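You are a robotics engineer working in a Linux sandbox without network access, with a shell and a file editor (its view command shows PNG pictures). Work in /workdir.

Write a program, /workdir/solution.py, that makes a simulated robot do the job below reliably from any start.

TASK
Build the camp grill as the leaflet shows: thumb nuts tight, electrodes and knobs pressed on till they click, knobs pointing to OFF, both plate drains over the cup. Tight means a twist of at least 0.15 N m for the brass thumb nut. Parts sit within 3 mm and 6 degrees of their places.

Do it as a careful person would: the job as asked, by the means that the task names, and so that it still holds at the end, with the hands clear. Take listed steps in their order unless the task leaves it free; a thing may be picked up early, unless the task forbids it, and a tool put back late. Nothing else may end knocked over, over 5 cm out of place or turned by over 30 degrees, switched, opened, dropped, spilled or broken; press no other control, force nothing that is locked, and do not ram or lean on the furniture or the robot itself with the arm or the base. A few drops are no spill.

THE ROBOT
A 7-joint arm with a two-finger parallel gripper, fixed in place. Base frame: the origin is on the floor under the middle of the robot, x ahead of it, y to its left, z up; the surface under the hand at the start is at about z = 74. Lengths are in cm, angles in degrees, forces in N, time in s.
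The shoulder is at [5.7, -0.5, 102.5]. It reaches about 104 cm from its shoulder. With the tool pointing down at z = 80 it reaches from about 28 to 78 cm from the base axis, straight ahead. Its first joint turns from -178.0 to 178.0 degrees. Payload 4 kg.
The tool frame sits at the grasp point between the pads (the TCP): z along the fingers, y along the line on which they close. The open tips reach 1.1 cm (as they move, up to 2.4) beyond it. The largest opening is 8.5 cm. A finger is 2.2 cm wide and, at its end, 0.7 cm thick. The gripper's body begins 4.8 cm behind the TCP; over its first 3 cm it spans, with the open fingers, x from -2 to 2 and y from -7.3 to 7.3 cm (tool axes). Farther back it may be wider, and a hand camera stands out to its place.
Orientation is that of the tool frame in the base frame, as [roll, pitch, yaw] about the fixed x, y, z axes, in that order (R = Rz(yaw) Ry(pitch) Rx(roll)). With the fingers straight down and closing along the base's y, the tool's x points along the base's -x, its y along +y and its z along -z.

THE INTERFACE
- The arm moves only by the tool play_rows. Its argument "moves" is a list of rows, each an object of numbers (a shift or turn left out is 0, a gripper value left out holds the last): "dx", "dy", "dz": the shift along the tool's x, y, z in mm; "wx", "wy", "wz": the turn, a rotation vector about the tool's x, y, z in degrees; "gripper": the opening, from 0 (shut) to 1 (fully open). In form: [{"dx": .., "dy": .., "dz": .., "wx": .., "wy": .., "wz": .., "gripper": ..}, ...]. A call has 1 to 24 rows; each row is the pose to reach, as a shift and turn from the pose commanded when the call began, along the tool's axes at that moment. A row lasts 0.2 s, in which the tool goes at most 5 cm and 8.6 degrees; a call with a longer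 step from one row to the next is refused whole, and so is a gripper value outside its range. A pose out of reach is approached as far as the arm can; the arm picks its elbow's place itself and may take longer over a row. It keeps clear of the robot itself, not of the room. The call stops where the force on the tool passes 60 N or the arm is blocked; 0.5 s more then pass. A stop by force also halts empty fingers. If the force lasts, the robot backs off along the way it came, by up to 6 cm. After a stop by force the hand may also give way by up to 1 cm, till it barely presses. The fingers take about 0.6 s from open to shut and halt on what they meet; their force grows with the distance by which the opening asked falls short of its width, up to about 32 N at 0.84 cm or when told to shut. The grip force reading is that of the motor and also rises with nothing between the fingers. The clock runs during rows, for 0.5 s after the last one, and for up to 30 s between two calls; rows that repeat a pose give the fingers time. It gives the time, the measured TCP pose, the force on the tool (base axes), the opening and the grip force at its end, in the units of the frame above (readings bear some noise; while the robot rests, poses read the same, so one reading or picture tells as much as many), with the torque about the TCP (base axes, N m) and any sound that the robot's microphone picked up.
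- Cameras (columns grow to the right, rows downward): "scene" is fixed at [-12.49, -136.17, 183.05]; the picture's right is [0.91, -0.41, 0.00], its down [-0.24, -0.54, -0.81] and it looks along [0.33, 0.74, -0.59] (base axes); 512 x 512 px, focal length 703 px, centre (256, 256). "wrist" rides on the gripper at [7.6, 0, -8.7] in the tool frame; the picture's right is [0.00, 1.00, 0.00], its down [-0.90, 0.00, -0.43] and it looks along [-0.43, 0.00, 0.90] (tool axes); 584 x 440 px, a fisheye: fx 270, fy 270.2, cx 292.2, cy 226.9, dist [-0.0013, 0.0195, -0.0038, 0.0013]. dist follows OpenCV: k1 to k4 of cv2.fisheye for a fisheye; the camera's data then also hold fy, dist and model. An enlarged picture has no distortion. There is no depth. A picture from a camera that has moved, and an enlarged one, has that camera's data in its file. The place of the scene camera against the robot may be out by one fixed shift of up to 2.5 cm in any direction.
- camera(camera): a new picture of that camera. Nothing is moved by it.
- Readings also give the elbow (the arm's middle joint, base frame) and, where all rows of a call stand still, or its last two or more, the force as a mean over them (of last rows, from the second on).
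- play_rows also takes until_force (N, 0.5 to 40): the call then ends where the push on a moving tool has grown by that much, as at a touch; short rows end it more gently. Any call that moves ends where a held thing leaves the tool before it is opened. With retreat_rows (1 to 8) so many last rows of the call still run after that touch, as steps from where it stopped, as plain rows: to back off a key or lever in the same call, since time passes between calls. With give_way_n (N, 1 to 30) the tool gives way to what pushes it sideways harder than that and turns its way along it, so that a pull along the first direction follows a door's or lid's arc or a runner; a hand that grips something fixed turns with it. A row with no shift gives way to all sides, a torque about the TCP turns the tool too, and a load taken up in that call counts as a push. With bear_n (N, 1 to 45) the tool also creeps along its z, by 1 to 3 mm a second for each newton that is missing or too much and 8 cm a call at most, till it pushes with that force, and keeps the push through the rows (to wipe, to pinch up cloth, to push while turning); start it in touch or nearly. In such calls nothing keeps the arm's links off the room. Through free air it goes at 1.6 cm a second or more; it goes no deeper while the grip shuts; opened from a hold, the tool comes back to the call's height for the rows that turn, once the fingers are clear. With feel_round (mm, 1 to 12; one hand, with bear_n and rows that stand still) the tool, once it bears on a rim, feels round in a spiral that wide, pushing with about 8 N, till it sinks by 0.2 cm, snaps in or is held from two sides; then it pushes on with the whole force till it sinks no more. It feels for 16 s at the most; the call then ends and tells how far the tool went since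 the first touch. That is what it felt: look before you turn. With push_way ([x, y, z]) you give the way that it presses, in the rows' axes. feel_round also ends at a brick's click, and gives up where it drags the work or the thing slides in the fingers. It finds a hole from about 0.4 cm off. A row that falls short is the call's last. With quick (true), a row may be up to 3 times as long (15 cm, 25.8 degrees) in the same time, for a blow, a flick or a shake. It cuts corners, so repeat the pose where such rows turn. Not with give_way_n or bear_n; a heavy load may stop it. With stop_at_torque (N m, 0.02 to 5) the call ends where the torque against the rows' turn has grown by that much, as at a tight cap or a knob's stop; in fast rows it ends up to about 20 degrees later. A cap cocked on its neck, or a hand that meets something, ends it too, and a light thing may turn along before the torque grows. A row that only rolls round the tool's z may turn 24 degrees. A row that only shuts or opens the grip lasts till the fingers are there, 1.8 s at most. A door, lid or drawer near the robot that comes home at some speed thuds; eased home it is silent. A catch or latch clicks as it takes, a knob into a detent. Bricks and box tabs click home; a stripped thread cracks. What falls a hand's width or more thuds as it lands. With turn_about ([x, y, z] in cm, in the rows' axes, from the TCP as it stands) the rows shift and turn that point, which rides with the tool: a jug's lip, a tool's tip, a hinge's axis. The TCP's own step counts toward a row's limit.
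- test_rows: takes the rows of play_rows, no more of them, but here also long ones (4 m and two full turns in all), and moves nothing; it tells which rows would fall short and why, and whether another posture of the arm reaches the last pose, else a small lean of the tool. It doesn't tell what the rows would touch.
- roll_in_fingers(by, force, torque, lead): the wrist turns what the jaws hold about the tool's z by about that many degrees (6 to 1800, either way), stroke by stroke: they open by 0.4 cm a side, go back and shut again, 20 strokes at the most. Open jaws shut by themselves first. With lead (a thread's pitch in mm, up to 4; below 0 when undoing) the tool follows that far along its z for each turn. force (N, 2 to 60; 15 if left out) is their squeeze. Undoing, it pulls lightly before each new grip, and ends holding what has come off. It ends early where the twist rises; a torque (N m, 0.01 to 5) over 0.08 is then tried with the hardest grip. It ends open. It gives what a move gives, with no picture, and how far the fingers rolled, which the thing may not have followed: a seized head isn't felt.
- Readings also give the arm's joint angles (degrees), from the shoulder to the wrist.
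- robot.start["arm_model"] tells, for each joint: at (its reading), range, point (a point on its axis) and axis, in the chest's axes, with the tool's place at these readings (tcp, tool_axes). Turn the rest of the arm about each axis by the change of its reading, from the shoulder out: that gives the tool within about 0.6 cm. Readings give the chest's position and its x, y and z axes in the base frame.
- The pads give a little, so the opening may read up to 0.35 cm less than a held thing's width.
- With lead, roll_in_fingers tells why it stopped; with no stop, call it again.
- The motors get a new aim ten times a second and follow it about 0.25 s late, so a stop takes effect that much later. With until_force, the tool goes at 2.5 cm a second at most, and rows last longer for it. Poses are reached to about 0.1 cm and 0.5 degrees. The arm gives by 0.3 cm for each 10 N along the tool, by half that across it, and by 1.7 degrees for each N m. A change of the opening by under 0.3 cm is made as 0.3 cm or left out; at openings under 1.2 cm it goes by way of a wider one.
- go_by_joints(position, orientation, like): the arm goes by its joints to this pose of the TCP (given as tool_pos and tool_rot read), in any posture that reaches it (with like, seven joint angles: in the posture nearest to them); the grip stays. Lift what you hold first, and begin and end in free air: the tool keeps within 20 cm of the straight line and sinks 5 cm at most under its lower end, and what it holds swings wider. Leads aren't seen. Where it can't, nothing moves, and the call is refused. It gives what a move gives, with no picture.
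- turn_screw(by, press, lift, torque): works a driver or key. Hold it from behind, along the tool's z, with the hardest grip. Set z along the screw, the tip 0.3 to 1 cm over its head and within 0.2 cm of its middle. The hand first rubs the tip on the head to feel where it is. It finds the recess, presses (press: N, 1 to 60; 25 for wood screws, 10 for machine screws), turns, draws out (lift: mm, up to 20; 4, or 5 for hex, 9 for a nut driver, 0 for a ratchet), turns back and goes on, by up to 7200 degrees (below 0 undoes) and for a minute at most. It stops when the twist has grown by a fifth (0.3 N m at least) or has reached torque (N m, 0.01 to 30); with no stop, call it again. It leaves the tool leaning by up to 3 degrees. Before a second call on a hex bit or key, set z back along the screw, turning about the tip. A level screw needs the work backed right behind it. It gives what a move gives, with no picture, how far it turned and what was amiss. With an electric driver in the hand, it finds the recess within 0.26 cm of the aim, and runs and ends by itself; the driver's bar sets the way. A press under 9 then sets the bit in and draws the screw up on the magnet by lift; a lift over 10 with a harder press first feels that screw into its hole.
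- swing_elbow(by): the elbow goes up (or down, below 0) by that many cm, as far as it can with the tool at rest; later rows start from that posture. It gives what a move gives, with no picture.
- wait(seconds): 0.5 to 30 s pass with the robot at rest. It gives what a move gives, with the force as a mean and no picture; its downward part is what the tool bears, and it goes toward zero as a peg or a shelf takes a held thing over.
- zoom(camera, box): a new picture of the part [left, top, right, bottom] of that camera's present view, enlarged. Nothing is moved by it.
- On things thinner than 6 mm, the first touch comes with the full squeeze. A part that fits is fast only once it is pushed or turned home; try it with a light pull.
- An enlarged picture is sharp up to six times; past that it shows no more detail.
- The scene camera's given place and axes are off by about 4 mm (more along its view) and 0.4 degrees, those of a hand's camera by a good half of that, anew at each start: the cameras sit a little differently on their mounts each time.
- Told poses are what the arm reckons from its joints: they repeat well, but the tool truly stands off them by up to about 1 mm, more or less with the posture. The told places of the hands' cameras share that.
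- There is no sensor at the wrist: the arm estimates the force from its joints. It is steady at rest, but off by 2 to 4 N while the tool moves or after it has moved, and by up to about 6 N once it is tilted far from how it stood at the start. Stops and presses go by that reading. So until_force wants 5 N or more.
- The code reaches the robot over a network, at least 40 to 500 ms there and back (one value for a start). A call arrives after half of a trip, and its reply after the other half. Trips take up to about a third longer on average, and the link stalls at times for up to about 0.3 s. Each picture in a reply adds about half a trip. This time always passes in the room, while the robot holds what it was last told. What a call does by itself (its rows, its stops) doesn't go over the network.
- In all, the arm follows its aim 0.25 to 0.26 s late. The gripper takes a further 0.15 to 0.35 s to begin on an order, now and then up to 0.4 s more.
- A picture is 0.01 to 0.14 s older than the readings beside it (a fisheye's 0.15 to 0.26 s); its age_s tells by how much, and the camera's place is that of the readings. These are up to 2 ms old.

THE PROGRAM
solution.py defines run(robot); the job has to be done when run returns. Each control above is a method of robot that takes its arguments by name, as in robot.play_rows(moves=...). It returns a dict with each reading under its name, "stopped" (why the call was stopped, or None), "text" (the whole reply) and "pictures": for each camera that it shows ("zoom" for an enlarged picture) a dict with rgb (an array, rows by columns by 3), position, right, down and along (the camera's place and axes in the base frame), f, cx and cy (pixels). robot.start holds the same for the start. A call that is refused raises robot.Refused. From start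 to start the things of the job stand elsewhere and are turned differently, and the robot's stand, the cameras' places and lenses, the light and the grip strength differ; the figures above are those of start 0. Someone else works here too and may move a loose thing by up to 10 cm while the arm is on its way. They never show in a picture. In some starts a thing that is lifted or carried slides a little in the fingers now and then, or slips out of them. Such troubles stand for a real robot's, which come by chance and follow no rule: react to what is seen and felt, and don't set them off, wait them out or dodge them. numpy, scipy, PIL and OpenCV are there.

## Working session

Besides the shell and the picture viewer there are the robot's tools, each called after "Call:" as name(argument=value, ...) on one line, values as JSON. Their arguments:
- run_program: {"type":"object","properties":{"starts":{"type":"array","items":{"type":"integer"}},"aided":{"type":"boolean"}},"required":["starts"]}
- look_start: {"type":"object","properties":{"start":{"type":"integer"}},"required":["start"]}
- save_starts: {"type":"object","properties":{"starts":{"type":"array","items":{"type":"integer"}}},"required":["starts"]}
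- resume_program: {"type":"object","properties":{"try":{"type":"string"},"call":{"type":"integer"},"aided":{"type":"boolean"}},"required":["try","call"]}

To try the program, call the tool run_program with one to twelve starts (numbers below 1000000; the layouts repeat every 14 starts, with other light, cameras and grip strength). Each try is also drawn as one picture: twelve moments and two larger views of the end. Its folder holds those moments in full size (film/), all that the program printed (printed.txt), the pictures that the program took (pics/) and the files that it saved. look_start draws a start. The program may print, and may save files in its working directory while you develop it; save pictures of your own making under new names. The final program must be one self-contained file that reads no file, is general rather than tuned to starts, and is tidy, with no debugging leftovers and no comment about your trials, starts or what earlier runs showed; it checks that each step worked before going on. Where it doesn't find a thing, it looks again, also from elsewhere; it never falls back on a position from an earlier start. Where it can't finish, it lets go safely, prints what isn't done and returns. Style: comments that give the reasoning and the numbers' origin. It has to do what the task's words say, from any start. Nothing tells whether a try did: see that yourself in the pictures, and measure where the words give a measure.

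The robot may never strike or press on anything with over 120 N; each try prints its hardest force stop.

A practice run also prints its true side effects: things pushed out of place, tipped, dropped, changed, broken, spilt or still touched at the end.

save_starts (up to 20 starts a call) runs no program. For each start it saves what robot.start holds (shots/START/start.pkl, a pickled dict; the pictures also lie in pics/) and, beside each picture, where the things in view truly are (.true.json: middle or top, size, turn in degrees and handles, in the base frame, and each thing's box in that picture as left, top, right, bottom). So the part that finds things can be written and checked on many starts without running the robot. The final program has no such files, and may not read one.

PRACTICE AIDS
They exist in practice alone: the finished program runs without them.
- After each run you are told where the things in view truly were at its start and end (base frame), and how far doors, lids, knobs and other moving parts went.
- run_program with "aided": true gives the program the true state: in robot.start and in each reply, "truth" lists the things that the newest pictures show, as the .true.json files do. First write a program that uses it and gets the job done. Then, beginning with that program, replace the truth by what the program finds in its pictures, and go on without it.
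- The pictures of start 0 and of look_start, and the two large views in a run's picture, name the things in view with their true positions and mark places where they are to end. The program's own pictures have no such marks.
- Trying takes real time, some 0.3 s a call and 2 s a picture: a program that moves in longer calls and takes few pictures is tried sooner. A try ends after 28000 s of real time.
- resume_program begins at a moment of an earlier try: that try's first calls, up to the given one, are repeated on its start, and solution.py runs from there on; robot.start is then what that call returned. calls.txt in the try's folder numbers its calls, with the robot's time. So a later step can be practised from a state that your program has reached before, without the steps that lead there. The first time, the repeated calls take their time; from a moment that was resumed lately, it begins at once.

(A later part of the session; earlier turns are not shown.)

```bash
cd /workdir; cat src/c_arm.py src/d_finder.py
```

```text
# ---------------------------------------------------------------- the arm

class Trouble(Exception):
    """A step did not work out; the caller may look again and retry."""


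class Kinematics:
    """The arm as two links in an upright plane with the elbow up, used to plan only poses that it can take."""

    def __init__(self, start):
        model = start['arm_model']
        chest = pose(np.array(start['chest axes']).T, start['chest position'])
        points, axes = apply(chest, model['point']), unit(np.array(model['axis']) @ chest[:3, :3].T)
        self.limits = np.array(model['range'])
        self.column = points[0] * [1, 1, 0]
        self.shoulder = self.column + points[1, 2] * EZ
        self.upper, self.fore = abs((points[3] - points[1]) @ axes[2]), abs((points[5] - points[3]) @ axes[4])
        self.hand = abs((apply(chest, model['tcp']) - points[5]) @ axes[6])

    def polar(self, T):
        """A tool pose as bearing, radius and height about the first joint, lean (2) and the camera's heading.

        Straight lines in these numbers go round the robot and never cross the last joint's end stop.
        """
        bearing = heading(T[:3, 3] - self.column)
        R = rot(EZ, -bearing) @ T[:3, :3]
        lean = align(-EZ, R[:, 2])
        radius = np.linalg.norm((T[:3, 3] - self.column)[:2])
        return np.array([bearing, radius, T[2, 3], *rotvec(lean)[:2], heading(lean.T @ R[:, 0])])

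    def from_polar(self, v):
        lean = Rotation.from_rotvec([v[3], v[4], 0], degrees=True).as_matrix()
        return pose(rot(EZ, v[0]) @ lean @ hand_down(v[5]), self.column + v[1] * towards(v[0]) + v[2] * EZ)

    def joints(self, T):
        """The joint angles for a tool pose, or None where the wrist is out of the links' reach."""
        wrist = T[:3, 3] - self.hand * T[:3, 2] - self.shoulder
        span = np.linalg.norm(wrist)
        if not abs(self.upper - self.fore) < span < self.upper + self.fore:
            return None
        elbow = np.degrees(np.arccos((span ** 2 - self.upper ** 2 - self.fore ** 2) / (2 * self.upper * self.fore)))
        shoulder = angle(wrist, EZ) - np.degrees(np.arccos((span ** 2 + self.upper ** 2 - self.fore ** 2) / (2 * self.upper * span)))
        R = (rot(EZ, heading(wrist)) @ rot(EY, shoulder + elbow)).T @ T[:3, :3]
        return np.array([heading(wrist), shoulder, 0, elbow, -heading(R[:, 2]), angle(R[:, 2], EZ), heading(R[2])])

    def ease(self, T):
        """How many degrees the tightest joint has left; the elbow should also stay bent by 15 degrees, and ahead of the shoulder."""
        joints = self.joints(T)
        if joints is None:
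            return -99.0
        turn = self.polar(T)[5]
        joints[6] = turn + wrap(joints[6] - turn)
        # The arm may hold its elbow out sideways, which takes up some of the last joint's range.
        return min(np.min([joints - self.limits[:, 0], self.limits[:, 1] - joints] - 8 * np.eye(7)[6]),
                   joints[1], joints[3] - 15, 100 - abs(joints[4]), 176 - abs(turn))


class Arm:
    """Moves and pictures in terms of the pads' true pose, which is the told one times a fixed offset."""

    def __init__(self, robot):
        self.robot = robot
        self.model = Kinematics(robot.start)
        self.offset, self.mount = np.eye(4), np.eye(4)
        self.holding = 0.0  # the width of what is held
        self.clicked = False
        self.read(robot.start)
        self.lens = Picture(robot.start['pictures']['wrist'])
        self.camera = inv(self.told) @ self.lens.told

    def read(self, reply, aim=None):
        self.reply = reply
        self.told = pose(Rotation.from_euler('xyz', reply['tool_rot'], degrees=True).as_matrix(), reply['tool_pos'])
        self.width = reply['grip_width']
        self.clicked |= any(line.startswith('heard') and ('snap' in line or 'click' in line) for line in reply['text'].splitlines())
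        # Rows count from the pose last commanded, which differs from the one read while something pushes on the hand.
        self.aim = self.pose if aim is None else aim

    @property
    def pose(self):
        return self.told @ self.offset

    def play(self, poses, opening=None, **options):
        moves = []
        for T in poses:
            step = self.offset @ inv(self.aim) @ T @ inv(self.offset)
            moves.append(dict(zip(('dx', 'dy', 'dz', 'wx', 'wy', 'wz'), np.r_[10 * step[:3, 3], rotvec(step)].round(4).tolist())))
            if opening is not None:
                moves[-1]['gripper'] = float(np.clip(opening / FULL_OPENING, 0, 1))
        reply = self.robot.play_rows(moves=moves, **options)
        self.read(reply, None if reply['stopped'] or 'out of reach' in reply['text'] or 'bear_n' in options else poses[-1])
        if self.holding and ('left the tool' in reply['text'] or self.width < 0.4 * self.holding):
            self.holding = 0.0
            raise Trouble('it slipped out of the fingers')
        return reply

    def follow(self, path, speed=1.0, opening=None, strict=True):
        """Goes through free air along finely spaced poses, gathering and losing speed over three rows."""
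        # A row may be 5 cm and 8.6 degrees long; a tenth is kept in hand for the arm's own errors.
        rows = np.cumsum([0] + [max(np.linalg.norm((b - a)[:3, 3]) / 4.5, np.linalg.norm(rotvec(inv(a) @ b)) / 7.6) / speed + 1e-6
                                for a, b in zip(path, path[1:])])
        for part in np.array_split(np.arange(len(path) - 1), int(rows[-1] // 17) + 1):
            start, end = rows[part[0]], rows[part[-1] + 1]
            count = next(n for n in range(1, 99) if sum(min(1, (i + 1) / 3, (n - i) / 3) for i in range(n)) >= end - start)
            steps = np.cumsum([min(1, (i + 1) / 3, (count - i) / 3) for i in range(count)])
            places = np.interp(start + steps / steps[-1] * (end - start), rows, np.arange(len(path)))
            poses = [between(path[int(x)], path[min(int(x) + 1, len(path) - 1)], x % 1) for x in places]
            reply = self.play(poses + poses[-1:] * int(end == rows[-1]), opening)
            if reply['stopped'] or (strict and 'out of reach' in reply['text']):
                raise Trouble(f"the arm was stopped on its way: {reply['stopped'] or 'out of reach'}")
        # The joints stick and slip by some 0.4 mm about the command, anew in each move, so only a share of a small error lasts.
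        self.aim = between(self.aim, self.pose, 0.4 if near(self.aim, self.pose, 0.25, 1) else 1)

    def go(self, T, speed=1.0, strict=True):
        self.follow([between(self.aim, T, t) for t in np.linspace(0, 1, 25)], speed, strict=strict)

    def push(self, T, force, pace):
        """Goes straight on, by `pace` cm a row, till the push has grown by `force`."""
        start = self.aim
        count = int(np.clip(max(np.linalg.norm((T - start)[:3, 3]) / pace, np.linalg.norm(rotvec(inv(start) @ T)) / 6) + 1, 1, 23))
        stopped = self.play([between(start, T, (i + 1) / count) for i in range(count)], until_force=force)['stopped']
        if stopped:  # the command then lies on the line, as far along as the tool got
            way = (T - start)[:3, 3]
            self.aim = between(start, T, (self.pose - start)[:3, 3] @ way / (way @ way + 1e-4))
        return stopped

    def touch(self, T, force=6.0, pace=0.45):
        """Goes straight on till something is in the way; returns by how many cm it fell short.

        The force reading wanders by 4 N, so a stop counts only if a second push gets no further.
        """
        way, short = unit((T - self.pose)[:3, 3]), np.inf
        while True:
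            stopped = self.push(T, force, pace)
            before, short = short, float((T - self.pose)[:3, 3] @ way)
            if not stopped or short < 0.12 or before - short < 0.12:
                return short
            pace = min(pace, 0.2)

    def grip(self, opening):
        self.holding = 0.0
        self.play([self.aim], opening)

    def raise_elbow(self):
        """The arm lets its elbow drift sideways as the hand rolls; upright, it has the reach that was planned for."""
        if abs(self.reply['joint angles'][2]) > 25:
            self.read(self.robot.swing_elbow(by=30))

    def reset(self, T):
        """Goes to a pose by the joints, which brings the elbow back into the upright plane."""
        told = T @ inv(self.offset)
        self.read(self.robot.go_by_joints(position=told[:3, 3].tolist(), like=self.model.joints(told).tolist(),
                                          orientation=Rotation.from_matrix(told[:3, :3]).as_euler('xyz', degrees=True).tolist()))

    def look(self, points=None):
        """A wrist picture, enlarged round these points if there are any."""
        if points is None:
            data = self.robot.camera(camera='wrist')['pictures']['wrist']
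        else:
            self.lens.told, self.lens.mount = self.told @ self.camera, self.mount
            pixels, size = self.lens.pixel(points), np.array(self.lens.rgb.shape[1::-1])
            low, high = (np.clip(x, 0.12 * size, 0.88 * size) for x in (pixels.min(0), pixels.max(0)))
            half = np.maximum((high - low) / 2 + 6, size / 12)  # more than six times shows no more detail
            box = np.r_[np.maximum((low + high) / 2 - half, 0), np.minimum((low + high) / 2 + half, size)]
            data = self.robot.zoom(camera='wrist', box=box.tolist())['pictures']['zoom']
        picture = Picture(data, self.mount)
        picture.blockers = [(hand_shape(round(self.width, 1)), self.pose, 0.08)]
        return picture


# ---------------------------------------------------------------- finding things by colour, in views laid flat

def ramp(x, low, high):
    return np.clip((x - low) / (high - low), 0, 1)


def outline_of(picture, solids, T):
    """A mask of the pixels that these solids cover."""
    mask = np.zeros(picture.rgb.shape[:2], np.uint8)
    for solid in solids:
        ends = solid.corners[:, None], solid.corners[None]
        points = np.concatenate([(ends[0] + (ends[1] - ends[0]) * t).reshape(-1, 3) for t in (0.25, 0.5, 1)]) \
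            if len(solid.corners) <= 12 else solid.corners
        cv2.fillConvexPoly(mask, cv2.convexHull(picture.pixel(apply(T, points)).clip(-3000, 3000).astype(np.int32)), 1)
    return mask


def log_colours(picture):
    r, g, b = np.log(picture.rgb.astype(np.float32) + 3).transpose(2, 0, 1)
    return g, r - g, b - g


def wood_colour(pictures):
    """The table's colour: that of the lighter half of all warm pixels, as the floor is of a darker wood."""
    g, red, blue = np.concatenate([np.reshape(log_colours(p), (3, -1))[:, ::7] for p in pictures], axis=1)
    warm = (red - blue > 0.45) & (blue < -0.25)
    warm &= g >= np.median(g[warm])
    return np.median([g[warm], red[warm], blue[warm]], axis=1)


def colours_of(picture, shown, wood):
    """Each pixel's share in a few colour classes, judged against the table's wood so that light and cast drop out.

    In logarithms against that wood, anything grey has 0.4 more blue and 0.2 less red than green,
    the box's paint 0.45 less red, brass 0.2 to 0.6 less blue, and the black plates 1.1 less of all.
    """
    g, red, blue = (a - float(b) for a, b in zip(log_colours(picture), wood))
    weight = (shown & (abs(red) < 0.08) & (abs(blue) < 0.1)) * np.exp(5 * g).clip(0, 1.5)
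    near = [cv2.blur(cv2.blur(x, (81, 81)), (81, 81)) for x in (weight * g, weight)]
    light = g - near[0] / (near[1] + 0.02)
    detail = g - cv2.blur(g, (11, 11))
    neutral, brass, dim = ramp(blue, 0.13, 0.28), ramp(-blue, 0.07, 0.22) * ramp(-red, -0.3, -0.2), ramp(-light, 0.4, 0.75)
    green = ramp(-red, 0.28, 0.38) * ramp(-blue, -0.5, -0.4)
    return {'wood': (1 - neutral) * (1 - brass) * (1 - dim) * ramp(-red, -0.16, -0.08), 'brass': brass, 'green': green,
            'neutral': neutral * (1 - green), 'grey': neutral * (1 - green) * (1 - dim), 'dark': dim * ramp(blue, 0.05, 0.2) * (1 - green),
            'white': neutral * ramp(light, -0.1, 0.12), 'red': ramp(red, 0.12, 0.35),
            'hole': ramp(-detail, 0.15, 0.5), 'shine': ramp(detail, 0.05, 0.3) * ramp(blue, 0.05, 0.2), 'brightness': g}


def patch(x0, x1, y0, y1, count=4):
    return np.array([(x, y) for x in np.linspace(x0, x1, count) for y in np.linspace(y0, y1, count)])


def frame(x, y0, y1):
    return np.array([p for p in patch(-x, x, y0, y1, 7) if abs(p[0]) == x or p[1] in (y0, y1)])


def ring(r, y=0.0):
    return circle(0, y, 0, r, 12)[:, :2]


def flanks(x, y0, y1):
    return np.array([(s * x, y) for s in (-1, 1) for y in np.linspace(y0, y1, 8)])


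def rails(half, *ys):
    return np.array([(x, y) for x in np.linspace(-half, half, 12) for y in ys])


# How each thing looks from above: the height at which to lay the views flat, the step of the search (cm, degrees),
# and regions of its own frame with the colour that they show (~ for "anything but"). The first one holds the origin.
LOOKS = {
    'box': (5.0, 1.0, 6, [('neutral', patch(-13, 13, -4, 10)), ('green', patch(-14, -4, -11.5, -7)), ('green', patch(4, 14, -11.5, -7))]),
    'leaflet': (0.3, 0.5, 3, [('grey', rails(20, 0.5)), ('grey', patch(-19, 19, 1, 9, 7)), ('~neutral', rails(20, -0.9))]),
    'plate': (2.0, 0.75, 6, [('dark', patch(-6.9, 6.9, -7.6, 8.8, 7)), ('~dark', frame(8.9, -9.6, 10.8))]),
    'tent': (1.4, 0.5, 10, [('neutral', patch(-2, 2, -4.3, 4.3)), ('dark', patch(-2, 2, -4.3, 4.3)), ('~neutral', frame(3.2, -5.7, 5.7))]),
    'knob': (2.7, 0.25, 10, [('neutral', patch(-1, 1, -1, 0.1)), ('red', patch(-0.1, 0.1, 0.55, 0.9, 2)), ('dark', patch(-0.2, 0.2, -1.3, 0, 3)),
                             ('grey', flanks(1.15, -0.5, 0.5))]),
    'burner': (1.7, 0.25, 4, [('neutral', patch(-0.3, 0.3, -5.5, 6.6, 9)), ('~neutral', flanks(1.8, -6, 6.5)), ('~neutral', patch(0, 0, 8, 8.5, 2))]),
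    'cup': (3.5, 0.25, 10, [('neutral', patch(-2.4, 2.4, -1.5, 1.5)), ('~neutral', frame(3.6, -2.7, 2.7)), ('shine', frame(2.66, -1.76, 1.76))]),
    'full rack': (8.55, 0.25, 2, [('shine', rails(4.3, 0)), ('shine', rails(4.3, RACK_PITCH)), ('shine', rails(7.2, -RACK_PITCH)),
                               ('~shine', rails(4.3, -4.4, -2.6, -0.9, 0.9, 2.6, 4.4)), ('~shine', flanks(7, 0, 0))]),
    'back guard': (8.55, 0.25, 2, [('shine', rails(7.2, 0)), ('~shine', rails(7.2, -0.9, 0.9))]),
    'side guard': (8.55, 0.25, 3, [('shine', rails(4.3, 0)), ('~shine', rails(4.3, -0.9, 0.9)), ('~shine', flanks(7, -0.1, 0.1))]),
    'block': (1.8, 0.25, 5, [('wood', patch(-1.2, 1.2, -1.2, 1.2)), ('hole', ring(0.12) + (BLOCK_HOLE_X, 0)), ('hole', ring(0.12) - (BLOCK_HOLE_X, 0)),
                             ('wood', frame(3.5, -1.3, 1.3))]),
    'nut': (1.7, 0.25, 360, [('brass', ring(0.7)), ('~brass', ring(2.2)), ('~neutral', ring(0.8))]),
    'electrode': (0.9, 0.25, 15, [('white', patch(-0.3, 0.3, 0.25, 1.5)), ('~neutral', flanks(1.3, -1, 2)), ('neutral', patch(0, 0, -0.8, -0.2, 3)),
                                  ('~white', ring(2.6, 0.5))]),
}
CELL = 0.25


class Overview:
    """Wrist pictures of a stretch of the table, from which things are picked out one by one."""

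    def __init__(self, pictures, low, high, level, wood):
        self.pictures, self.low, self.level = pictures, np.array(low[:2], float), level
        self.size = np.ceil(np.subtract(high[:2], low[:2])).astype(int)
        self.shown = []
        for picture in pictures:
            rows, columns = np.indices(picture.rgb.shape[:2])
            # A fisheye picture is black beyond about 64 degrees from its axis.
            shown = np.hypot(columns - picture.centre[0], rows - picture.centre[1]) < (9 if picture.dist is None else 1.08) * picture.focal[0]
            for shape, T, _ in picture.blockers:
                ahead = [s for s in shape.solids if apply(inv(picture.pose) @ T, s.corners)[:, 2].min() > 0.5]
                shown &= cv2.dilate(outline_of(picture, ahead, T), np.ones((7, 7))) == 0
            self.shown.append(shown)
            picture.colours = colours_of(picture, shown, wood)
        self.area = np.ones(self.size * round(1 / CELL), bool)

    def remove(self, thing):
        """Blanks a thing that is accounted for, so that no other is found in its place."""
        for picture, shown in zip(self.pictures, self.shown):
            picture.blockers.append((thing.shape, thing.pose, 0))
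            covered = cv2.findNonZero(outline_of(picture, thing.shape.solids, thing.pose))
            if covered is not None:
                shown &= cv2.dilate(cv2.fillConvexPoly(np.zeros(shown.shape, np.uint8), cv2.convexHull(covered), 1), np.ones((5, 5))) == 0

    def flat(self, names, height):
        """Maps (x by y) of these colours at a height over the table; near and steep views count most."""
        x, y = np.meshgrid(*(a + 0.5 + np.arange(n) for a, n in zip(self.low, self.size)), indexing='ij')
        points = np.stack([x, y, np.full(x.shape, self.level + height)], -1)
        maps, total = {name: 0 for name in names}, 1e-4
        for picture, shown in zip(self.pictures, self.shown):
            pixels, weight = (cv2.resize(a.astype(np.float32), self.area.shape[::-1]) for a in
                              (picture.pixel(points), (40 / np.linalg.norm(points - picture.eye, axis=-1)) ** 8))
            weight = weight * picture.inside(pixels, 2) * (sample(shown.astype(np.uint8), pixels) > 0)
            total = total + weight
            maps = {name: maps[name] + weight * sample(picture.colours[name], pixels) for name in names}
        return {name: (maps[name] / total * self.area).astype(np.float32) for name in names}

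    def table(self):
        """The corners of the rectangle round the large, light, even stretches of wood."""
        maps = self.flat(['wood', 'brightness'], 0)
        step = cv2.morphologyEx(cv2.blur(maps['brightness'], (3, 3)), cv2.MORPH_GRADIENT, np.ones((5, 5)))
        wood = cv2.morphologyEx(((maps['wood'] > 0.6) & (step < 0.15)).astype(np.uint8), cv2.MORPH_OPEN, np.ones((9, 9)))
        _, labels, stats, _ = cv2.connectedComponentsWithStats(wood)
        large = 1 + np.flatnonzero(stats[1:, cv2.CC_STAT_AREA] > 0.1 * stats[1:, cv2.CC_STAT_AREA].max())
        bright = np.array([np.percentile(maps['brightness'][labels == i], 80) for i in large])
        large = large[bright > bright.max() - 0.3]
        corners = cv2.boxPoints(cv2.minAreaRect(cv2.findNonZero(np.isin(labels, large).astype(np.uint8))))
        return self.low + CELL * corners[:, ::-1]

    def keep_to(self, corners):
        cells = np.rint((corners - self.low) / CELL)[:, ::-1].astype(np.int32)
        self.area = cv2.fillConvexPoly(np.zeros(self.area.shape, np.uint8), cells, 1) > 0

    def bare_places(self):
        """Points, 2 cm apart, round which the table is plain wood for 3 cm."""
        maps = self.flat(['wood', 'brightness'], 0)
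        step = cv2.morphologyEx(cv2.blur(maps['brightness'], (3, 3)), cv2.MORPH_GRADIENT, np.ones((5, 5)))
        plain = cv2.erode(((maps['wood'] > 0.7) & (step < 0.11)).astype(np.uint8), np.ones((25, 25)))
        return lifted(self.low + 8 * CELL * np.argwhere(plain[::8, ::8]), self.level)

    def candidates(self, look, most):
        """The best places for a look, as (score, pose on the table)."""
        height, step, turn, regions = LOOKS[look]
        maps = self.flat({name.lstrip('~') for name, _ in regions}, height)
        stride = round(step / CELL)
        seeds = cv2.blur(maps[regions[0][0]], (5, 5))[::stride, ::stride]
        if look == 'block':
            seeds = seeds * cv2.dilate(maps['hole'], np.ones((19, 19)))
        places = np.argwhere(seeds > 0.25 * seeds.max() + 0.01) * stride
        if not len(places):
            return []
        yaws = np.arange(0, 360, turn)
        scores = np.ones((len(places), len(yaws)), np.float32)
        for name, points in regions:
            offsets = np.array([points @ rot(EZ, yaw)[:2, :2].T for yaw in yaws]) / CELL
            live = np.nonzero(scores > 0.3 * scores.max())
            mean = np.concatenate([sample(maps[name.lstrip('~')], (places[i, None] + offsets[j])[..., ::-1]).mean(1) for i, j in
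                                   zip(*(np.array_split(k, 1 + len(k) // 30000) for k in live))])
            kept = scores[live] * (1 - mean if name[0] == '~' else mean)
            scores[:] = 0
            scores[live] = kept
            if not kept.any():
                return []
        best, found = scores.max(1), []
        while len(found) < most and best.max() > 0:
            i = best.argmax()
            found.append((float(best[i]), flat_pose(*(self.low + CELL * (places[i] + 0.5)), self.level, yaws[scores[i].argmax()])))
            apart = (places - places[i]) * CELL @ found[-1][1][:2, :2]
            best[(np.abs(apart) < np.abs(regions[0][1]).max(0) + 1.8).all(1)] = 0
        return found


# ---------------------------------------------------------------- from a likely place to a thing with a pose

class Thing:
    def __init__(self, kind, T):
        self.kind, self.shape, self.pose = kind, SHAPES[kind], T
        self.placed = False

    @property
    def middle(self):
        return apply(self.pose, self.shape.middle)

    @property
    def corners(self):
        return apply(self.pose, self.shape.corners)

    def freedom(self, shift, turn):
        """How it may be off while it rests: burners also slope and roll a little; guards lean 3 degrees, and slide in their slots."""
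        own = {'burner': [(0, 0, 0.06, 0, 0, 0), (0, 0, 0, 2, 0, 0), (0, 0, 0, 0, 4, 0)],
               'guard': [(0, -0.21, 0, 3, 0, 0), (0.6, 0, 0, 0, 0, 0)]}.get(self.kind.split()[-1], np.zeros((0, 6)))
        return np.r_[on_table(shift, turn), in_axes(self.pose, own)]


def in_axes(T, twists):
    return (np.reshape(twists, (-1, 2, 3)) @ T[:3, :3].T).reshape(-1, 6)


LYING = pose(rot(EX, -90), (0, 0, 0.65))  # an electrode on its side, pin along y
HALF_TURNS = [flat_pose(0, 0, 0, yaw) for yaw in (0, 180)]
IN_RACK = [('rack', np.eye(4))] + [(kind, flat_pose(0, i * RACK_PITCH, RACK_FLOOR))
                                   for i, kind in ((-1, 'back guard'), (0, 'side guard'), (1, 'side guard'))]

# What a look may turn out to be: kinds with their poses in the look's frame.
READINGS = {
    'plate': [(kind, flat_pose(0, 0.6, 0, yaw) @ flat_pose(0, -0.6, 0)) for kind in ('flat plate', 'ribbed plate') for yaw in (0, 90, 180, 270)],
    'full rack': [('full rack', turn) for turn in HALF_TURNS],
    'back guard': [('back guard', flat_pose(0, 0, RACK_FLOOR))],
    'side guard': [('side guard', flat_pose(0, 0, RACK_FLOOR))],
    'burner': [('burner', flat_pose(0, 0.3, 0) @ turn @ rest) for turn in HALF_TURNS for rest in (flat_pose(0, 0, 0.9), pose(rot(EX, 4), (0, 0, 1.5)))],
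    'nut': [('nut', flat_pose(0, 0, 0, yaw)) for yaw in (0, 30)],
    'electrode': [('electrode', flat_pose(0, 0.9, 0) @ turn @ flat_pose(0, -0.9, 0) @ LYING) for turn in HALF_TURNS],
}
# How far a look's place and turn may be off (cm, degrees): long things slide along their look.
VAGUE = {'box': (0.8, 3), 'leaflet': (1.5, 2), 'plate': (0.6, 3), 'burner': (0.7, 2), 'full rack': (0.7, 2), 'nut': (0.3, 12),
         'knob': (0.3, 12), 'electrode': (0.3, 10)}
OUTLINE = {'plate': lambda p: (np.abs(p[:, 2] - 1.3) > 0.25) | (np.abs(p[:, 0]) > 6.2) | (p[:, 1] < -7)}  # all but the faint ribs


def lifted(points, z):
    return np.c_[points, np.full(len(points), z)]


# Small spots that tell a thing's front from its back, and the plates apart: drain lip, brass ring, pointer, shank.
SIGNS = {
    'flat plate': [('dark', lifted(patch(5.3, 6.7, -9.2, -8.7), 1.12))],
    'ribbed plate': [('dark', lifted(patch(-6.7, -5.3, -9.2, -8.7), 1.12))],
    'burner': [('~neutral', lifted(patch(-0.2, 0.2, -6.8, -6.45), 0.92)), ('neutral', lifted(flanks(0.7, 4.4, 6.4), 0.22))],
    'knob': [('red', lifted(patch(-0.08, 0.08, 0.55, 0.95), 2.77))],
    'electrode': [('neutral', lifted(patch(-0.1, 0.1, -0.34, -0.34), -0.6)), ('neutral', lifted(patch(-0.1, 0.1, -0.34, -0.34), -0.9)),
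                  ('~neutral', lifted(flanks(0.35, -0.1, -0.1), 2.5))],
}


def signs_shown(thing, pictures):
    """A factor from 0.2 to 1 for each of the thing's signs; a sign that no picture shows counts half."""
    factor = 1.0
    for name, spots in SIGNS.get(thing.kind, ()):
        seen, points = [0.5], apply(thing.pose, spots)
        for picture in pictures:
            pixels = picture.pixel(points)
            free = picture.inside(pixels) & ~picture.blocked(points) & ~thing.shape.hides(spots, apply(inv(thing.pose), picture.eye))
            seen += list(sample(picture.colours[name.lstrip('~')], pixels[None])[0][free])
        factor *= 0.2 + 0.8 * (1 - np.mean(seen) if name[0] == '~' else np.mean(seen))
    if 'plate' in thing.kind:
        # The ribs are faint: from afar a fifth of their edges show, against a thirtieth by chance on the flat plate.
        ribs = ramp(support([Edges(SHAPES['ribbed plate'], thing.pose, p, 0, 900, lambda q: ~OUTLINE['plate'](q)) for p in pictures[:3]]), 0.04, 0.13)
        factor *= 0.3 + 0.7 * (ribs if thing.kind == 'ribbed plate' else 1 - ribs)
    return factor


def best_views(pictures, thing, most):
    middle = thing.middle[None]
    views = [p for p in pictures if p.inside(p.pixel(middle), 8)[0] and not p.blocked(middle)[0]]
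    return sorted(views, key=lambda p: np.linalg.norm(p.eye - middle))[:most]


def recognise(overview, look, count):
    """The best `count` things with this look, by their colours and by how their edges fit, each with its score."""
    found = []
    for colour, T in overview.candidates(look, count + 2):
        if len(found) >= count and colour < 0.5 * found[count - 1][2]:
            break
        tried = []
        for kind, rest in READINGS.get(look, [(look, np.eye(4))]):
            thing = Thing(kind, T @ rest)
            views = best_views(overview.pictures, thing, 4)
            thing.pose, shown = fit(thing.shape, thing.pose, views[:3], thing.freedom(*VAGUE.get(look, (0.4, 5))), keep=OUTLINE.get(look))
            tried.append((shown * signs_shown(thing, views), thing))
        shown, thing = max(tried, key=lambda x: x[0])
        found.append((shown * np.sqrt(colour), thing, colour))
    chosen = []
    for score, thing, _ in sorted(found, key=lambda x: -x[0]):
        if all(np.linalg.norm((thing.middle - other.middle)[:2]) > 1.5 for _, other in chosen):
            chosen.append((score, thing))
    return chosen[:count]
```

```bash
cd /workdir; cat src/e_world.py src/f_plans.py src/z_run.py
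```

```text
# ---------------------------------------------------------------- what stands where, and what the hand may touch

def cloud(shape, spacing):
    """Points all over a shape, from the lines between the corners of each solid."""
    points = []
    for solid in shape.solids:
        corners = solid.corners[::1 + len(solid.corners) // 40]
        shares = np.linspace(0, 1, int(2 * solid.radius / spacing) + 2)[:, None, None, None]
        points.append((corners[:, None] * shares + corners[None] * (1 - shares)).reshape(-1, 3))
    points = np.concatenate(points)
    cells, first = np.unique(np.floor(points / spacing), axis=0, return_index=True)
    return np.r_[points[first], shape.corners]


@functools.lru_cache(64)
def finger_cloud(opening):
    return cloud(Shape(hand_shape(opening).solids[1:], (), 5.0), 0.45)


@functools.lru_cache(16)
def thing_cloud(kind):
    return cloud(SHAPES[kind], 1.5)


WRIST_CLOUD = cloud(WRIST, 1.5)


class Relief:
    """The height of everything on the table, as maps in which the things are grown sideways by a few margins."""
    CELL, LOW, SIZE = 0.2, np.array([-60.0, -120.0]), (950, 1200)
    MARGINS = (0.8, 0.4, 0.0)

    def __init__(self, things, level):
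        self.level = level
        heights = np.full(self.SIZE, level, np.float32)
        for thing in things:
            for solid in thing.shape.solids:
                cells = (apply(thing.pose, solid.corners)[:, :2] - self.LOW) / self.CELL
                (i0, j0), (i1, j1) = np.clip([cells.min(0), cells.max(0) + 2], 0, self.SIZE).astype(int)
                normals = solid.planes[:, :3] @ thing.pose[:3, :3].T
                room = (normals @ thing.pose[:3, 3] - solid.planes[:, 3] + 0.03
                        - (self.LOW + self.CELL * np.mgrid[i0:i1, j0:j1].transpose(1, 2, 0)) @ normals[:, :2].T)
                slope = np.where(np.abs(normals[:, 2]) < 1e-4, 1e-4, normals[:, 2])
                top, bottom = (room / slope)[..., slope > 0].min(-1), (room / slope)[..., slope < 0].max(-1)
                heights[i0:i1, j0:j1] = np.maximum(heights[i0:i1, j0:j1], np.where(top > bottom, top, level))
        self.maps = {margin: cv2.dilate(heights, cv2.getStructuringElement(cv2.MORPH_ELLIPSE, (2 * round(margin / self.CELL) + 1,) * 2))
                     for margin in (*self.MARGINS, 1.6)}

    def above(self, points, margin):
        """How far the lowest of these points is above what lies under it."""
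        i, j = np.clip(np.rint((points[:, :2] - self.LOW) / self.CELL), 0, np.subtract(self.SIZE, 1)).astype(int).T
        return float((points[:, 2] - self.maps[margin][i, j]).min())

    def room(self, T, opening):
        """The margin that the fingers have round them at this pose, or None where the hand would touch."""
        wrist = apply(T, WRIST_CLOUD)
        # The low wooden stands, up to 2 cm high, may be missing from the maps.
        if wrist[:, 2].min() > self.level + 2 and self.above(wrist, 0.8) > 0.2:
            fingers = apply(T, finger_cloud(round(opening, 1)))
            return next((margin for margin in self.MARGINS if self.above(fingers, margin) > -0.02), None)


# What is on the table besides the box, the large things first: they are found most surely, and hide the others.
KIT = {'leaflet': 1, 'flat plate': 1, 'ribbed plate': 1, 'back guard': 1, 'side guard': 2, 'tent': 2, 'knob': 2, 'burner': 2, 'cup': 1,
       'block': 1, 'nut': 2, 'electrode': 2}
GUARDS = ('back guard', 'side guard')
# Under these scores, about a third of what the thing itself gets, a find is taken for clutter.
LIKELY = collections.defaultdict(lambda: 0.18, {'full rack': 0.06, 'side guard': 0.25, 'back guard': 0.25, 'knob': 0.1, 'cup': 0.08, 'nut': 0.12,
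                                                'electrode': 0.06})


class World:
    def __init__(self, box, wood, overview):
        self.box, self.level, self.wood = box, box.pose[2, 3], wood
        self.things = [box]
        self.misses = []  # places where a part was thought to be and was not
        self.table = overview.table()
        overview.keep_to(self.table)
        self.bare = overview.bare_places()

    def all(self, kind):
        return [thing for thing in self.things if thing.kind == kind]

    def loose(self, kinds):
        return [thing for thing in self.things if thing.kind in kinds and not thing.placed]

    def lacks(self, kind):
        return KIT[kind] - len(self.all(kind))

    def doubt(self, thing):
        return sum(np.linalg.norm(thing.middle - miss) < 1.5 for miss in self.misses)

    def relief(self, *without):
        return Relief([thing for thing in self.things if thing not in without], self.level)

    def take_stock(self, overview):
        """Adds to the list those of the missing things that an overview shows."""
        overview.keep_to(self.table)
        for thing in self.things:
            if thing.kind not in ('rack', 'cradle'):
                overview.remove(thing)
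        for kind in filter(self.lacks, KIT):
            look = 'plate' if 'plate' in kind else 'full rack' if kind == 'back guard' and self.lacks('side guard') == 2 else kind
            found = recognise(overview, look, (2 if look == 'plate' else self.lacks(kind)) + bool(self.misses))
            for score, thing in sorted(((score * 0.6 ** self.doubt(thing), thing) for score, thing in found), key=lambda x: -x[0]):
                log('found', thing.kind, thing.pose[:2, 3], heading(thing.pose[:3, 0]), score)
                if score > LIKELY[look] and self.lacks(kind if look == 'full rack' else thing.kind):
                    overview.remove(thing)
                    if look == 'full rack':
                        self.things = [t for t in self.things if t.kind != 'rack'] + [Thing(part, thing.pose @ T) for part, T in IN_RACK]
                    else:
                        self.things.append(thing)


def lowered(path, relief, points, load):
    """The same way, no higher than need be, lest a slip end in a long fall. 4 cm still clears any loose part that is not on the maps."""
    heights = np.array([T[2, 3] for T in path])
    spare = [0] + [min(relief.above(apply(T, points), 1.6) - 1.7, apply(T, load)[:, 2].min() - relief.level - 4) for T in path[1:-1]] + [0]
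    steps = np.arange(len(path))
    needed = (heights - spare - 0.8 * np.abs(steps[:, None] - steps)).max(1)  # with ramps up to what is high
    return [shifted(T, by * EZ) for T, by in zip(path, np.minimum(needed - heights, 0))]


def route(model, relief, start, goal, opening, load):
    """Finely spaced poses from start to goal: up, round the robot and down, as low and as direct as is clear.

    load holds the points of a carried thing in the tool frame.
    """
    a, b = model.polar(start), model.polar(goal)
    points = np.r_[WRIST_CLOUD, finger_cloud(round(opening, 1))[::6], load]
    # Near its ends the way may be as tight as the ends themselves are.
    ends = [(T, min(1.5, relief.above(apply(T, points), 1.6)) - 0.1) for T in (start, goal)]
    far = max(a[1], b[1])
    radii = [far] + [r for r in (far - 3, 64, 52, 42) if 40 < r < far]
    for rise, radius in sorted(itertools.product((0, 1.5, 3, 6, 10, 15, 22), radii), key=lambda x: x[0] + (far - x[1]) / 2):
        tops = [np.r_[v[0], min(v[1], radius), max(a[2], b[2]) + rise, v[3:]] for v in (a, b)]
        for top in tops:
            top[3:5] *= 1 if radius > min(60, far - 1) else 0.4
        stops = [a, *tops, b]
        path = [start] + [model.from_polar(u + (v - u) * t) for u, v in zip(stops, stops[1:])
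                          for t in np.linspace(0, 1, int(np.abs((v - u) / [2, 1.5, 1.5, 3, 3, 6]).max()) + 2)[1:]]
        path = lowered(path, relief, points, load) if len(load) else path
        least = min(0, model.ease(start), model.ease(goal)) - 1
        if all(model.ease(T) > least and relief.above(apply(T, points), 1.6) >
               min([1.5] + [gap for end, gap in ends if np.linalg.norm((T - end)[:2, 3]) < 1]) for T in path):
            return path
    raise Trouble('there is no clear way')


# ---------------------------------------------------------------- grasps, and the moves that take a thing to its place

class Grasp:
    """A tool pose in a thing's frame, on a part of it that is `width` across. `cost` ranks it among the others."""

    def __init__(self, point, camera_heading, lean, width, lowest, cost=0.0, rest=np.eye(4), final=True, roll=0.0, slack=0.9):
        # A lean turns the tool about the closing line, above 0 with the camera up. The pads' lowest corner comes down
        # to `lowest`, and the stretch of the pads that lies at the point's height is centred on the point.
        R = hand_down(camera_heading) @ rot(EY, lean)
        end, ahead = tip(width), towards(camera_heading)
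        outline = np.array([(-1.1, 0, end - PAD_LENGTH), (-1.1, 0, end), (1.1, 0, end), (1.1, 0, end - PAD_LENGTH)]) @ R.T
        outline = np.linspace(outline, np.roll(outline, -1, axis=0), 80).reshape(-1, 3)
        lift = lowest - outline[:, 2].min()
        along = outline[np.abs(outline[:, 2] + lift - point[2]) < 0.03] @ ahead
        place = np.array([point[0], point[1], lift]) - (along.min() + along.max()) / 2 * ahead
        self.pose = inv(rest) @ turned(pose(R, place), rot(ahead, roll), np.array(point))
        self.width, self.final, self.roll = width, final, abs(roll)
        self.gap = width + slack  # the opening on the way in and out
        self.cost = cost + abs(lean) / 10 + abs(roll) / 3


def plate_grasps(s):
    """A side wall is pinched down to the plate's floor, abreast of its weight. The inner one is free only for the first plate."""
    walls = [((-s * 7.4, 0.6, 1.9), 90, 0), ((s * 7.4, 0.6, 1.9), 90, 6)] + [((0, 9.35, 1.9), 0, 10)] * (s > 0)  # ribs run up to the back wall
    return [Grasp(point, way + turn, lean, 0.35, 1.1, cost + abs(lean) / 10)
            for point, way, cost in walls for turn in (0, 180) for lean in (0, 10, -10, 20, 30)]


def guard_grasps():
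    return [Grasp((-lean / 15, 0, 7.0), 0, lean, 0.3, 6.0, abs(lean) / 30, slack=1.9) for lean in (0, 15, -15, 30, 40)]


# Grasps that are not `final` cannot set the part into the grill; they serve to fetch it from afar or to turn it.
GRASPS = {
    'burner': [Grasp((0, y, 0), way, lean, 1.8, lowest, cost + (y < -1) * 2 + (way < 0) * 2, roll=roll) for y in (-0.9, -3) for way in (90, -90)
               for lean in (0, -12, 12, -25, 25) for roll, lowest, cost in ((0, -0.65, 0), (0, -0.4, 1), (-6, -0.4, 1), (6, -0.4, 1))],
    'nut': [Grasp((0, 0, 1.5), 0, 0, 2.15, 0.95)] + [Grasp((0, 0, 1.3), 0, lean, 2.15, 0.3, final=False) for lean in (-15, 15, 30, 42, 54)],
    # Lying, the electrode is taken from over its pin, so that the hand is still above it once it stands.
    'electrode': [Grasp((0, y, 0.65), -90 * np.sign(lean), lean, 1.3, 0.12, cost - abs(lean) / 10, LYING)
                  for lean, y, cost in ((-40, 1.2, 1), (-35, 1.25, 1.5), (50, 1.05, 1), (57, 1.05, 1.5))] +
                 [Grasp((0, 0.85, 0.65), way, lean, 1.3, 0.15, 0, LYING, False) for way in (90, -90) for lean in (0, -15, 15, 30, 42)] +
                 [Grasp((0, 0, 1.0), 0, lean, 1.3, 0.3) for lean in (0, 12, 24)] +
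                 [Grasp((0, 0.85, 0.65), way, 0, 1.3, 0.35, 0, LYING, False, roll) for way in (90, -90) for roll in (-10, 10)],
    'tent': [Grasp((0, y, 0.7), 90, lean, 4.82, lowest, abs(y) / 2 + cost, slack=slack) for y in (0, -1.6, 1.6) for lean in (0, -12, 15, 30)
             for lowest, slack, cost in ((0.15, 1.0, 0), (0.4, 0.6, 4))],
    'knob': [Grasp((0, -0.1, 2.3), way, lean, 1.14, 1.78, final=abs(lean) < 20) for way in (90, -90) for lean in (0, 15, 30)] +
            [Grasp((0, 0, 0.6), way, lean, 3.82, 0.15, 2, final=False) for way in range(0, 360, 45) for lean in (0, 20, 35, 48)],
    'cup': [Grasp((0, 0, 3.0), 90, lean, 5.6, 2.3) for lean in (0, 12)] +
           [Grasp((0, 0, 2.5), way, lean, width, 1.5, 1, final=False) for way, width in ((90, 5.6), (0, 3.8)) for lean in (0, 20, 35, 48)],
    'flat plate': plate_grasps(1), 'ribbed plate': plate_grasps(-1),
    'back guard': guard_grasps(), 'side guard': guard_grasps(),
    # One of the rack's outer cheeks, with the pads' tips stopping short of the guard behind it.
    'rack': [Grasp((x, y, 1.4), 90, lean, 1.6, 0.15) for x in (-4, 4) for lean, y in ((30, -5.15), (42, -5.3))],
}
# How many turns about its own z leave a thing the same.
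TWINS = {'nut': 6, 'electrode': 24, 'tent': 2, 'cup': 2, 'back guard': 2, 'side guard': 2, 'rack': 2}
HOVER = 7.0

# One pick and place. `base` is the box or the wooden block where the part ends up in one of them, and None on the table.
Move = collections.namedtuple('Move', 'grasp start end base')


def holds(model, relief, kind, place, final=False):
    """For each grasp that works on a thing at this place: its cost there, and the twin of the pose that goes with it."""
    count, found = TWINS.get(kind, 1), {}
    # A guard has 4 degrees of play in its rack and its clips; leaning it by 3 lets the arm reach 2 cm further.
    place, leans = (upright(place), (0, -3, 3)) if kind in GUARDS else (place, (0,))
    twins = [(place @ pose(rot(EZ, 360 * k / count) @ rot(EX, lean)), abs(lean)) for k in range(count) for lean in leans]
    for index, grasp in enumerate(GRASPS[kind]):
        for T, extra in twins if grasp.final or not final else ():
            tool = T @ grasp.pose
            if abs(angle(tool[:3, 1], EZ) - 90) > grasp.roll + 7.5 or tool[2, 2] > -0.5:
                continue
            ease = min(model.ease(tool), model.ease(shifted(tool, HOVER * EZ)))
            room = relief.room(tool, grasp.gap) if ease > 0 else None
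            if room is not None:
                cost = grasp.cost / 2 + extra + 4 * (0.8 - room) + max(0, 25 - ease) / 6 + abs(model.polar(tool)[5]) / 300
                found[index] = min(found.get(index, (99, None)), (cost, T), key=lambda x: x[0])
    return found


def resting_places(world, model, relief, thing):
    """Where a thing may be set down on its way, to be taken afresh: on bare table in easy reach, or an electrode in the block."""
    reach = np.linalg.norm((world.bare - model.column)[:, :2], axis=1)
    order = np.argsort(np.abs(reach - 56) + 0.15 * np.linalg.norm(world.bare - thing.middle, axis=1))
    rest = LYING if thing.kind == 'electrode' else flat_pose(0, 0, -thing.shape.corners[:, 2].min())
    spots = []
    for spot in world.bare[order] if 'guard' not in thing.kind else ():
        round_it = np.concatenate([circle(*spot[:2], world.level + 0.1, r) for r in np.arange(0, thing.shape.radius + 3, 1.5)])
        if len(spots) < 3 and all(np.linalg.norm(spot - other) > 9 for other in spots) and relief.above(round_it, 1.6) > 0:
            spots.append(spot)
    places = [(flat_pose(*spot, heading(spot - model.column) + yaw) @ rest, None) for spot in spots for yaw in range(0, 360, 45)]
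    # Slanting pads reach a little below the electrode's shoulder, so it is left to sink the last bit by itself.
    holes = [(stand.pose @ flat_pose(x, 0, BLOCK_TOP + 0.5), stand) for stand in world.all('block') for x in (-BLOCK_HOLE_X, BLOCK_HOLE_X)]
    return places + [(T, stand) for T, stand in holes if thing.kind == 'electrode' and relief.above(T[None, :3, 3], 0.4) > 0]


def plan(world, model, thing, goal):
    """The cheapest chain of moves that brings a thing to its goal, as (cost, moves); each move costs 6 by itself."""
    relief = world.relief(thing)
    here, there = holds(model, relief, thing.kind, thing.pose), holds(model, relief, thing.kind, goal, True)

    def joined(so_far, taken, set_down, base):
        cost, i = min(((taken[i][0] + set_down[i][0] + 6, i) for i in taken if i in set_down), default=(np.inf, None))
        return so_far[0] + cost, [] if i is None else so_far[1] + [Move(GRASPS[thing.kind][i], taken[i][1], set_down[i][1], base)]

    def cheapest(chains):
        return min(chains, key=lambda chain: chain[0])

    best = joined((0, []), here, there, world.box)
    if best[0] > 13 and here and there:
        stops = [(holds(model, relief, thing.kind, T), base) for T, base in resting_places(world, model, relief, thing)]
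        once = [joined((0, []), here, *stop) for stop in stops]
        twice = [cheapest(joined(chain, before[0], *stop) for chain, before in zip(once, stops)) for stop in stops]
        best = cheapest([best] + [joined(chain, stop[0], there, world.box) for chain, stop in zip(once + twice, stops * 2)])
    return best if np.isfinite(best[0]) else (np.inf, [])


def pair_up(world, model, places):
    """Pairs the loose parts of a step with its open places, as (cost, part, index of the place); 99 stands for no way."""
    loose = world.loose(dict(places))
    costs = {(thing, i): min(99, plan(world, model, thing, world.box.pose @ T)[0])
             for thing in loose for i, (kind, T) in enumerate(places) if thing.kind == kind}
    pairings = [[(costs.get((thing, i), 999), thing, i) for i, thing in enumerate(order)] for order in itertools.permutations(loose, len(places))]
    return sorted(min(pairings, key=lambda pairs: sum(pair[0] for pair in pairs)), key=lambda pair: pair[0])


def nearer_place(world, model, rack, guards):
    """The shortest clear slide of the rack after which the hand reaches all of its guards, as a move."""
    relief = world.relief(rack, *guards)
    here = holds(model, relief, 'rack', rack.pose)
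    points = np.concatenate([apply(thing.pose, thing_cloud(thing.kind)) for thing in [rack] + guards]) + 0.1 * EZ
    home = heading(model.column - rack.middle)
    slides = itertools.product(range(6, 27, 2), range(-75, 76, 15), range(-45, 46, 15))
    for far, way, turn in sorted(slides, key=lambda x: x[0] + abs(x[2]) / 4 + abs(x[1]) / 50):
        T = shifted(turned(rack.pose, rot(EZ, turn), rack.middle), far * towards(home + way))
        if all(any(model.ease(shifted(T @ inv(rack.pose) @ upright(guard.pose) @ half @ grasp.pose, HOVER * EZ)) > 0
                   for grasp in GRASPS[guard.kind][:3] for half in HALF_TURNS) for guard in guards[::-1]) and \
                all(relief.above(apply(between(rack.pose, T, t) @ inv(rack.pose), points), 1.6) > 0 for t in np.linspace(0.3, 1, 8)):
            there = holds(model, relief, 'rack', T)
            for i in sorted(here, key=lambda i: here[i][0]):
                if i in there:
                    return Move(GRASPS['rack'][i], here[i][1], T @ inv(rack.pose) @ here[i][1], None)
    raise Trouble('the rack cannot be brought into reach')


# The leaflet's steps 2 to 9: the parts of each, with their poses in the box's frame.
STEPS = {
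    'burners on their studs': [('burner', flat_pose(s * BURNER_X, STUD_Y - TAB_HOLE_Y, BURNER_Z)) for s in (-1, 1)],
    'thumb nuts tight': [('nut', flat_pose(s * BURNER_X, STUD_Y, BURNER_Z + 0.2)) for s in (-1, 1)],
    'electrodes clicked in': [('electrode', flat_pose(s * SOCKET_X, SOCKET_Y, SOCKET_TOP)) for s in (-1, 1)],
    'heat tents on their saddles': [('tent', flat_pose(s * BURNER_X, 0.11, SADDLE_TOP)) for s in (-1, 1)],
    'knobs clicked on at OFF': [('knob', flat_pose(s * STEM_X, STEM_Y, DECK_TOP + 0.53)) for s in (-1, 1)],
    'drip cup in its recess': [('cup', flat_pose(0, RECESS_Y, RECESS_FLOOR))],
    'plates draining over the cup': [(kind, flat_pose(s * 7.7, 2.08, RIM_TOP - 0.8)) for kind, s in (('flat plate', -1), ('ribbed plate', 1))],
    'wind guards in their clips': [('back guard', flat_pose(0, BACK_SLOT_Y, CLIP_FLOOR))] +
                                  [('side guard', flat_pose(s * SIDE_SLOT_X, SIDE_SLOT_Y, CLIP_FLOOR, 90)) for s in (-1, 1)],
}


def run(robot):
    job, open_places = Job(robot), {step: list(places) for step, places in STEPS.items()}
    try:
        job.survey()
        for places in open_places.values():
            while places:
                job.persist(job.fill_one, places)
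        if job.way_back:
            job.persist(job.return_rack)
        job.rise(12)
        print('The grill is built.')
    except (Trouble, robot.Refused) as trouble:
        print(f'Stopped, as {trouble}. Not done:', '; '.join(step for step, places in open_places.items() if places) or 'rack put back')
        if job.world:
            job.free_hand()
```

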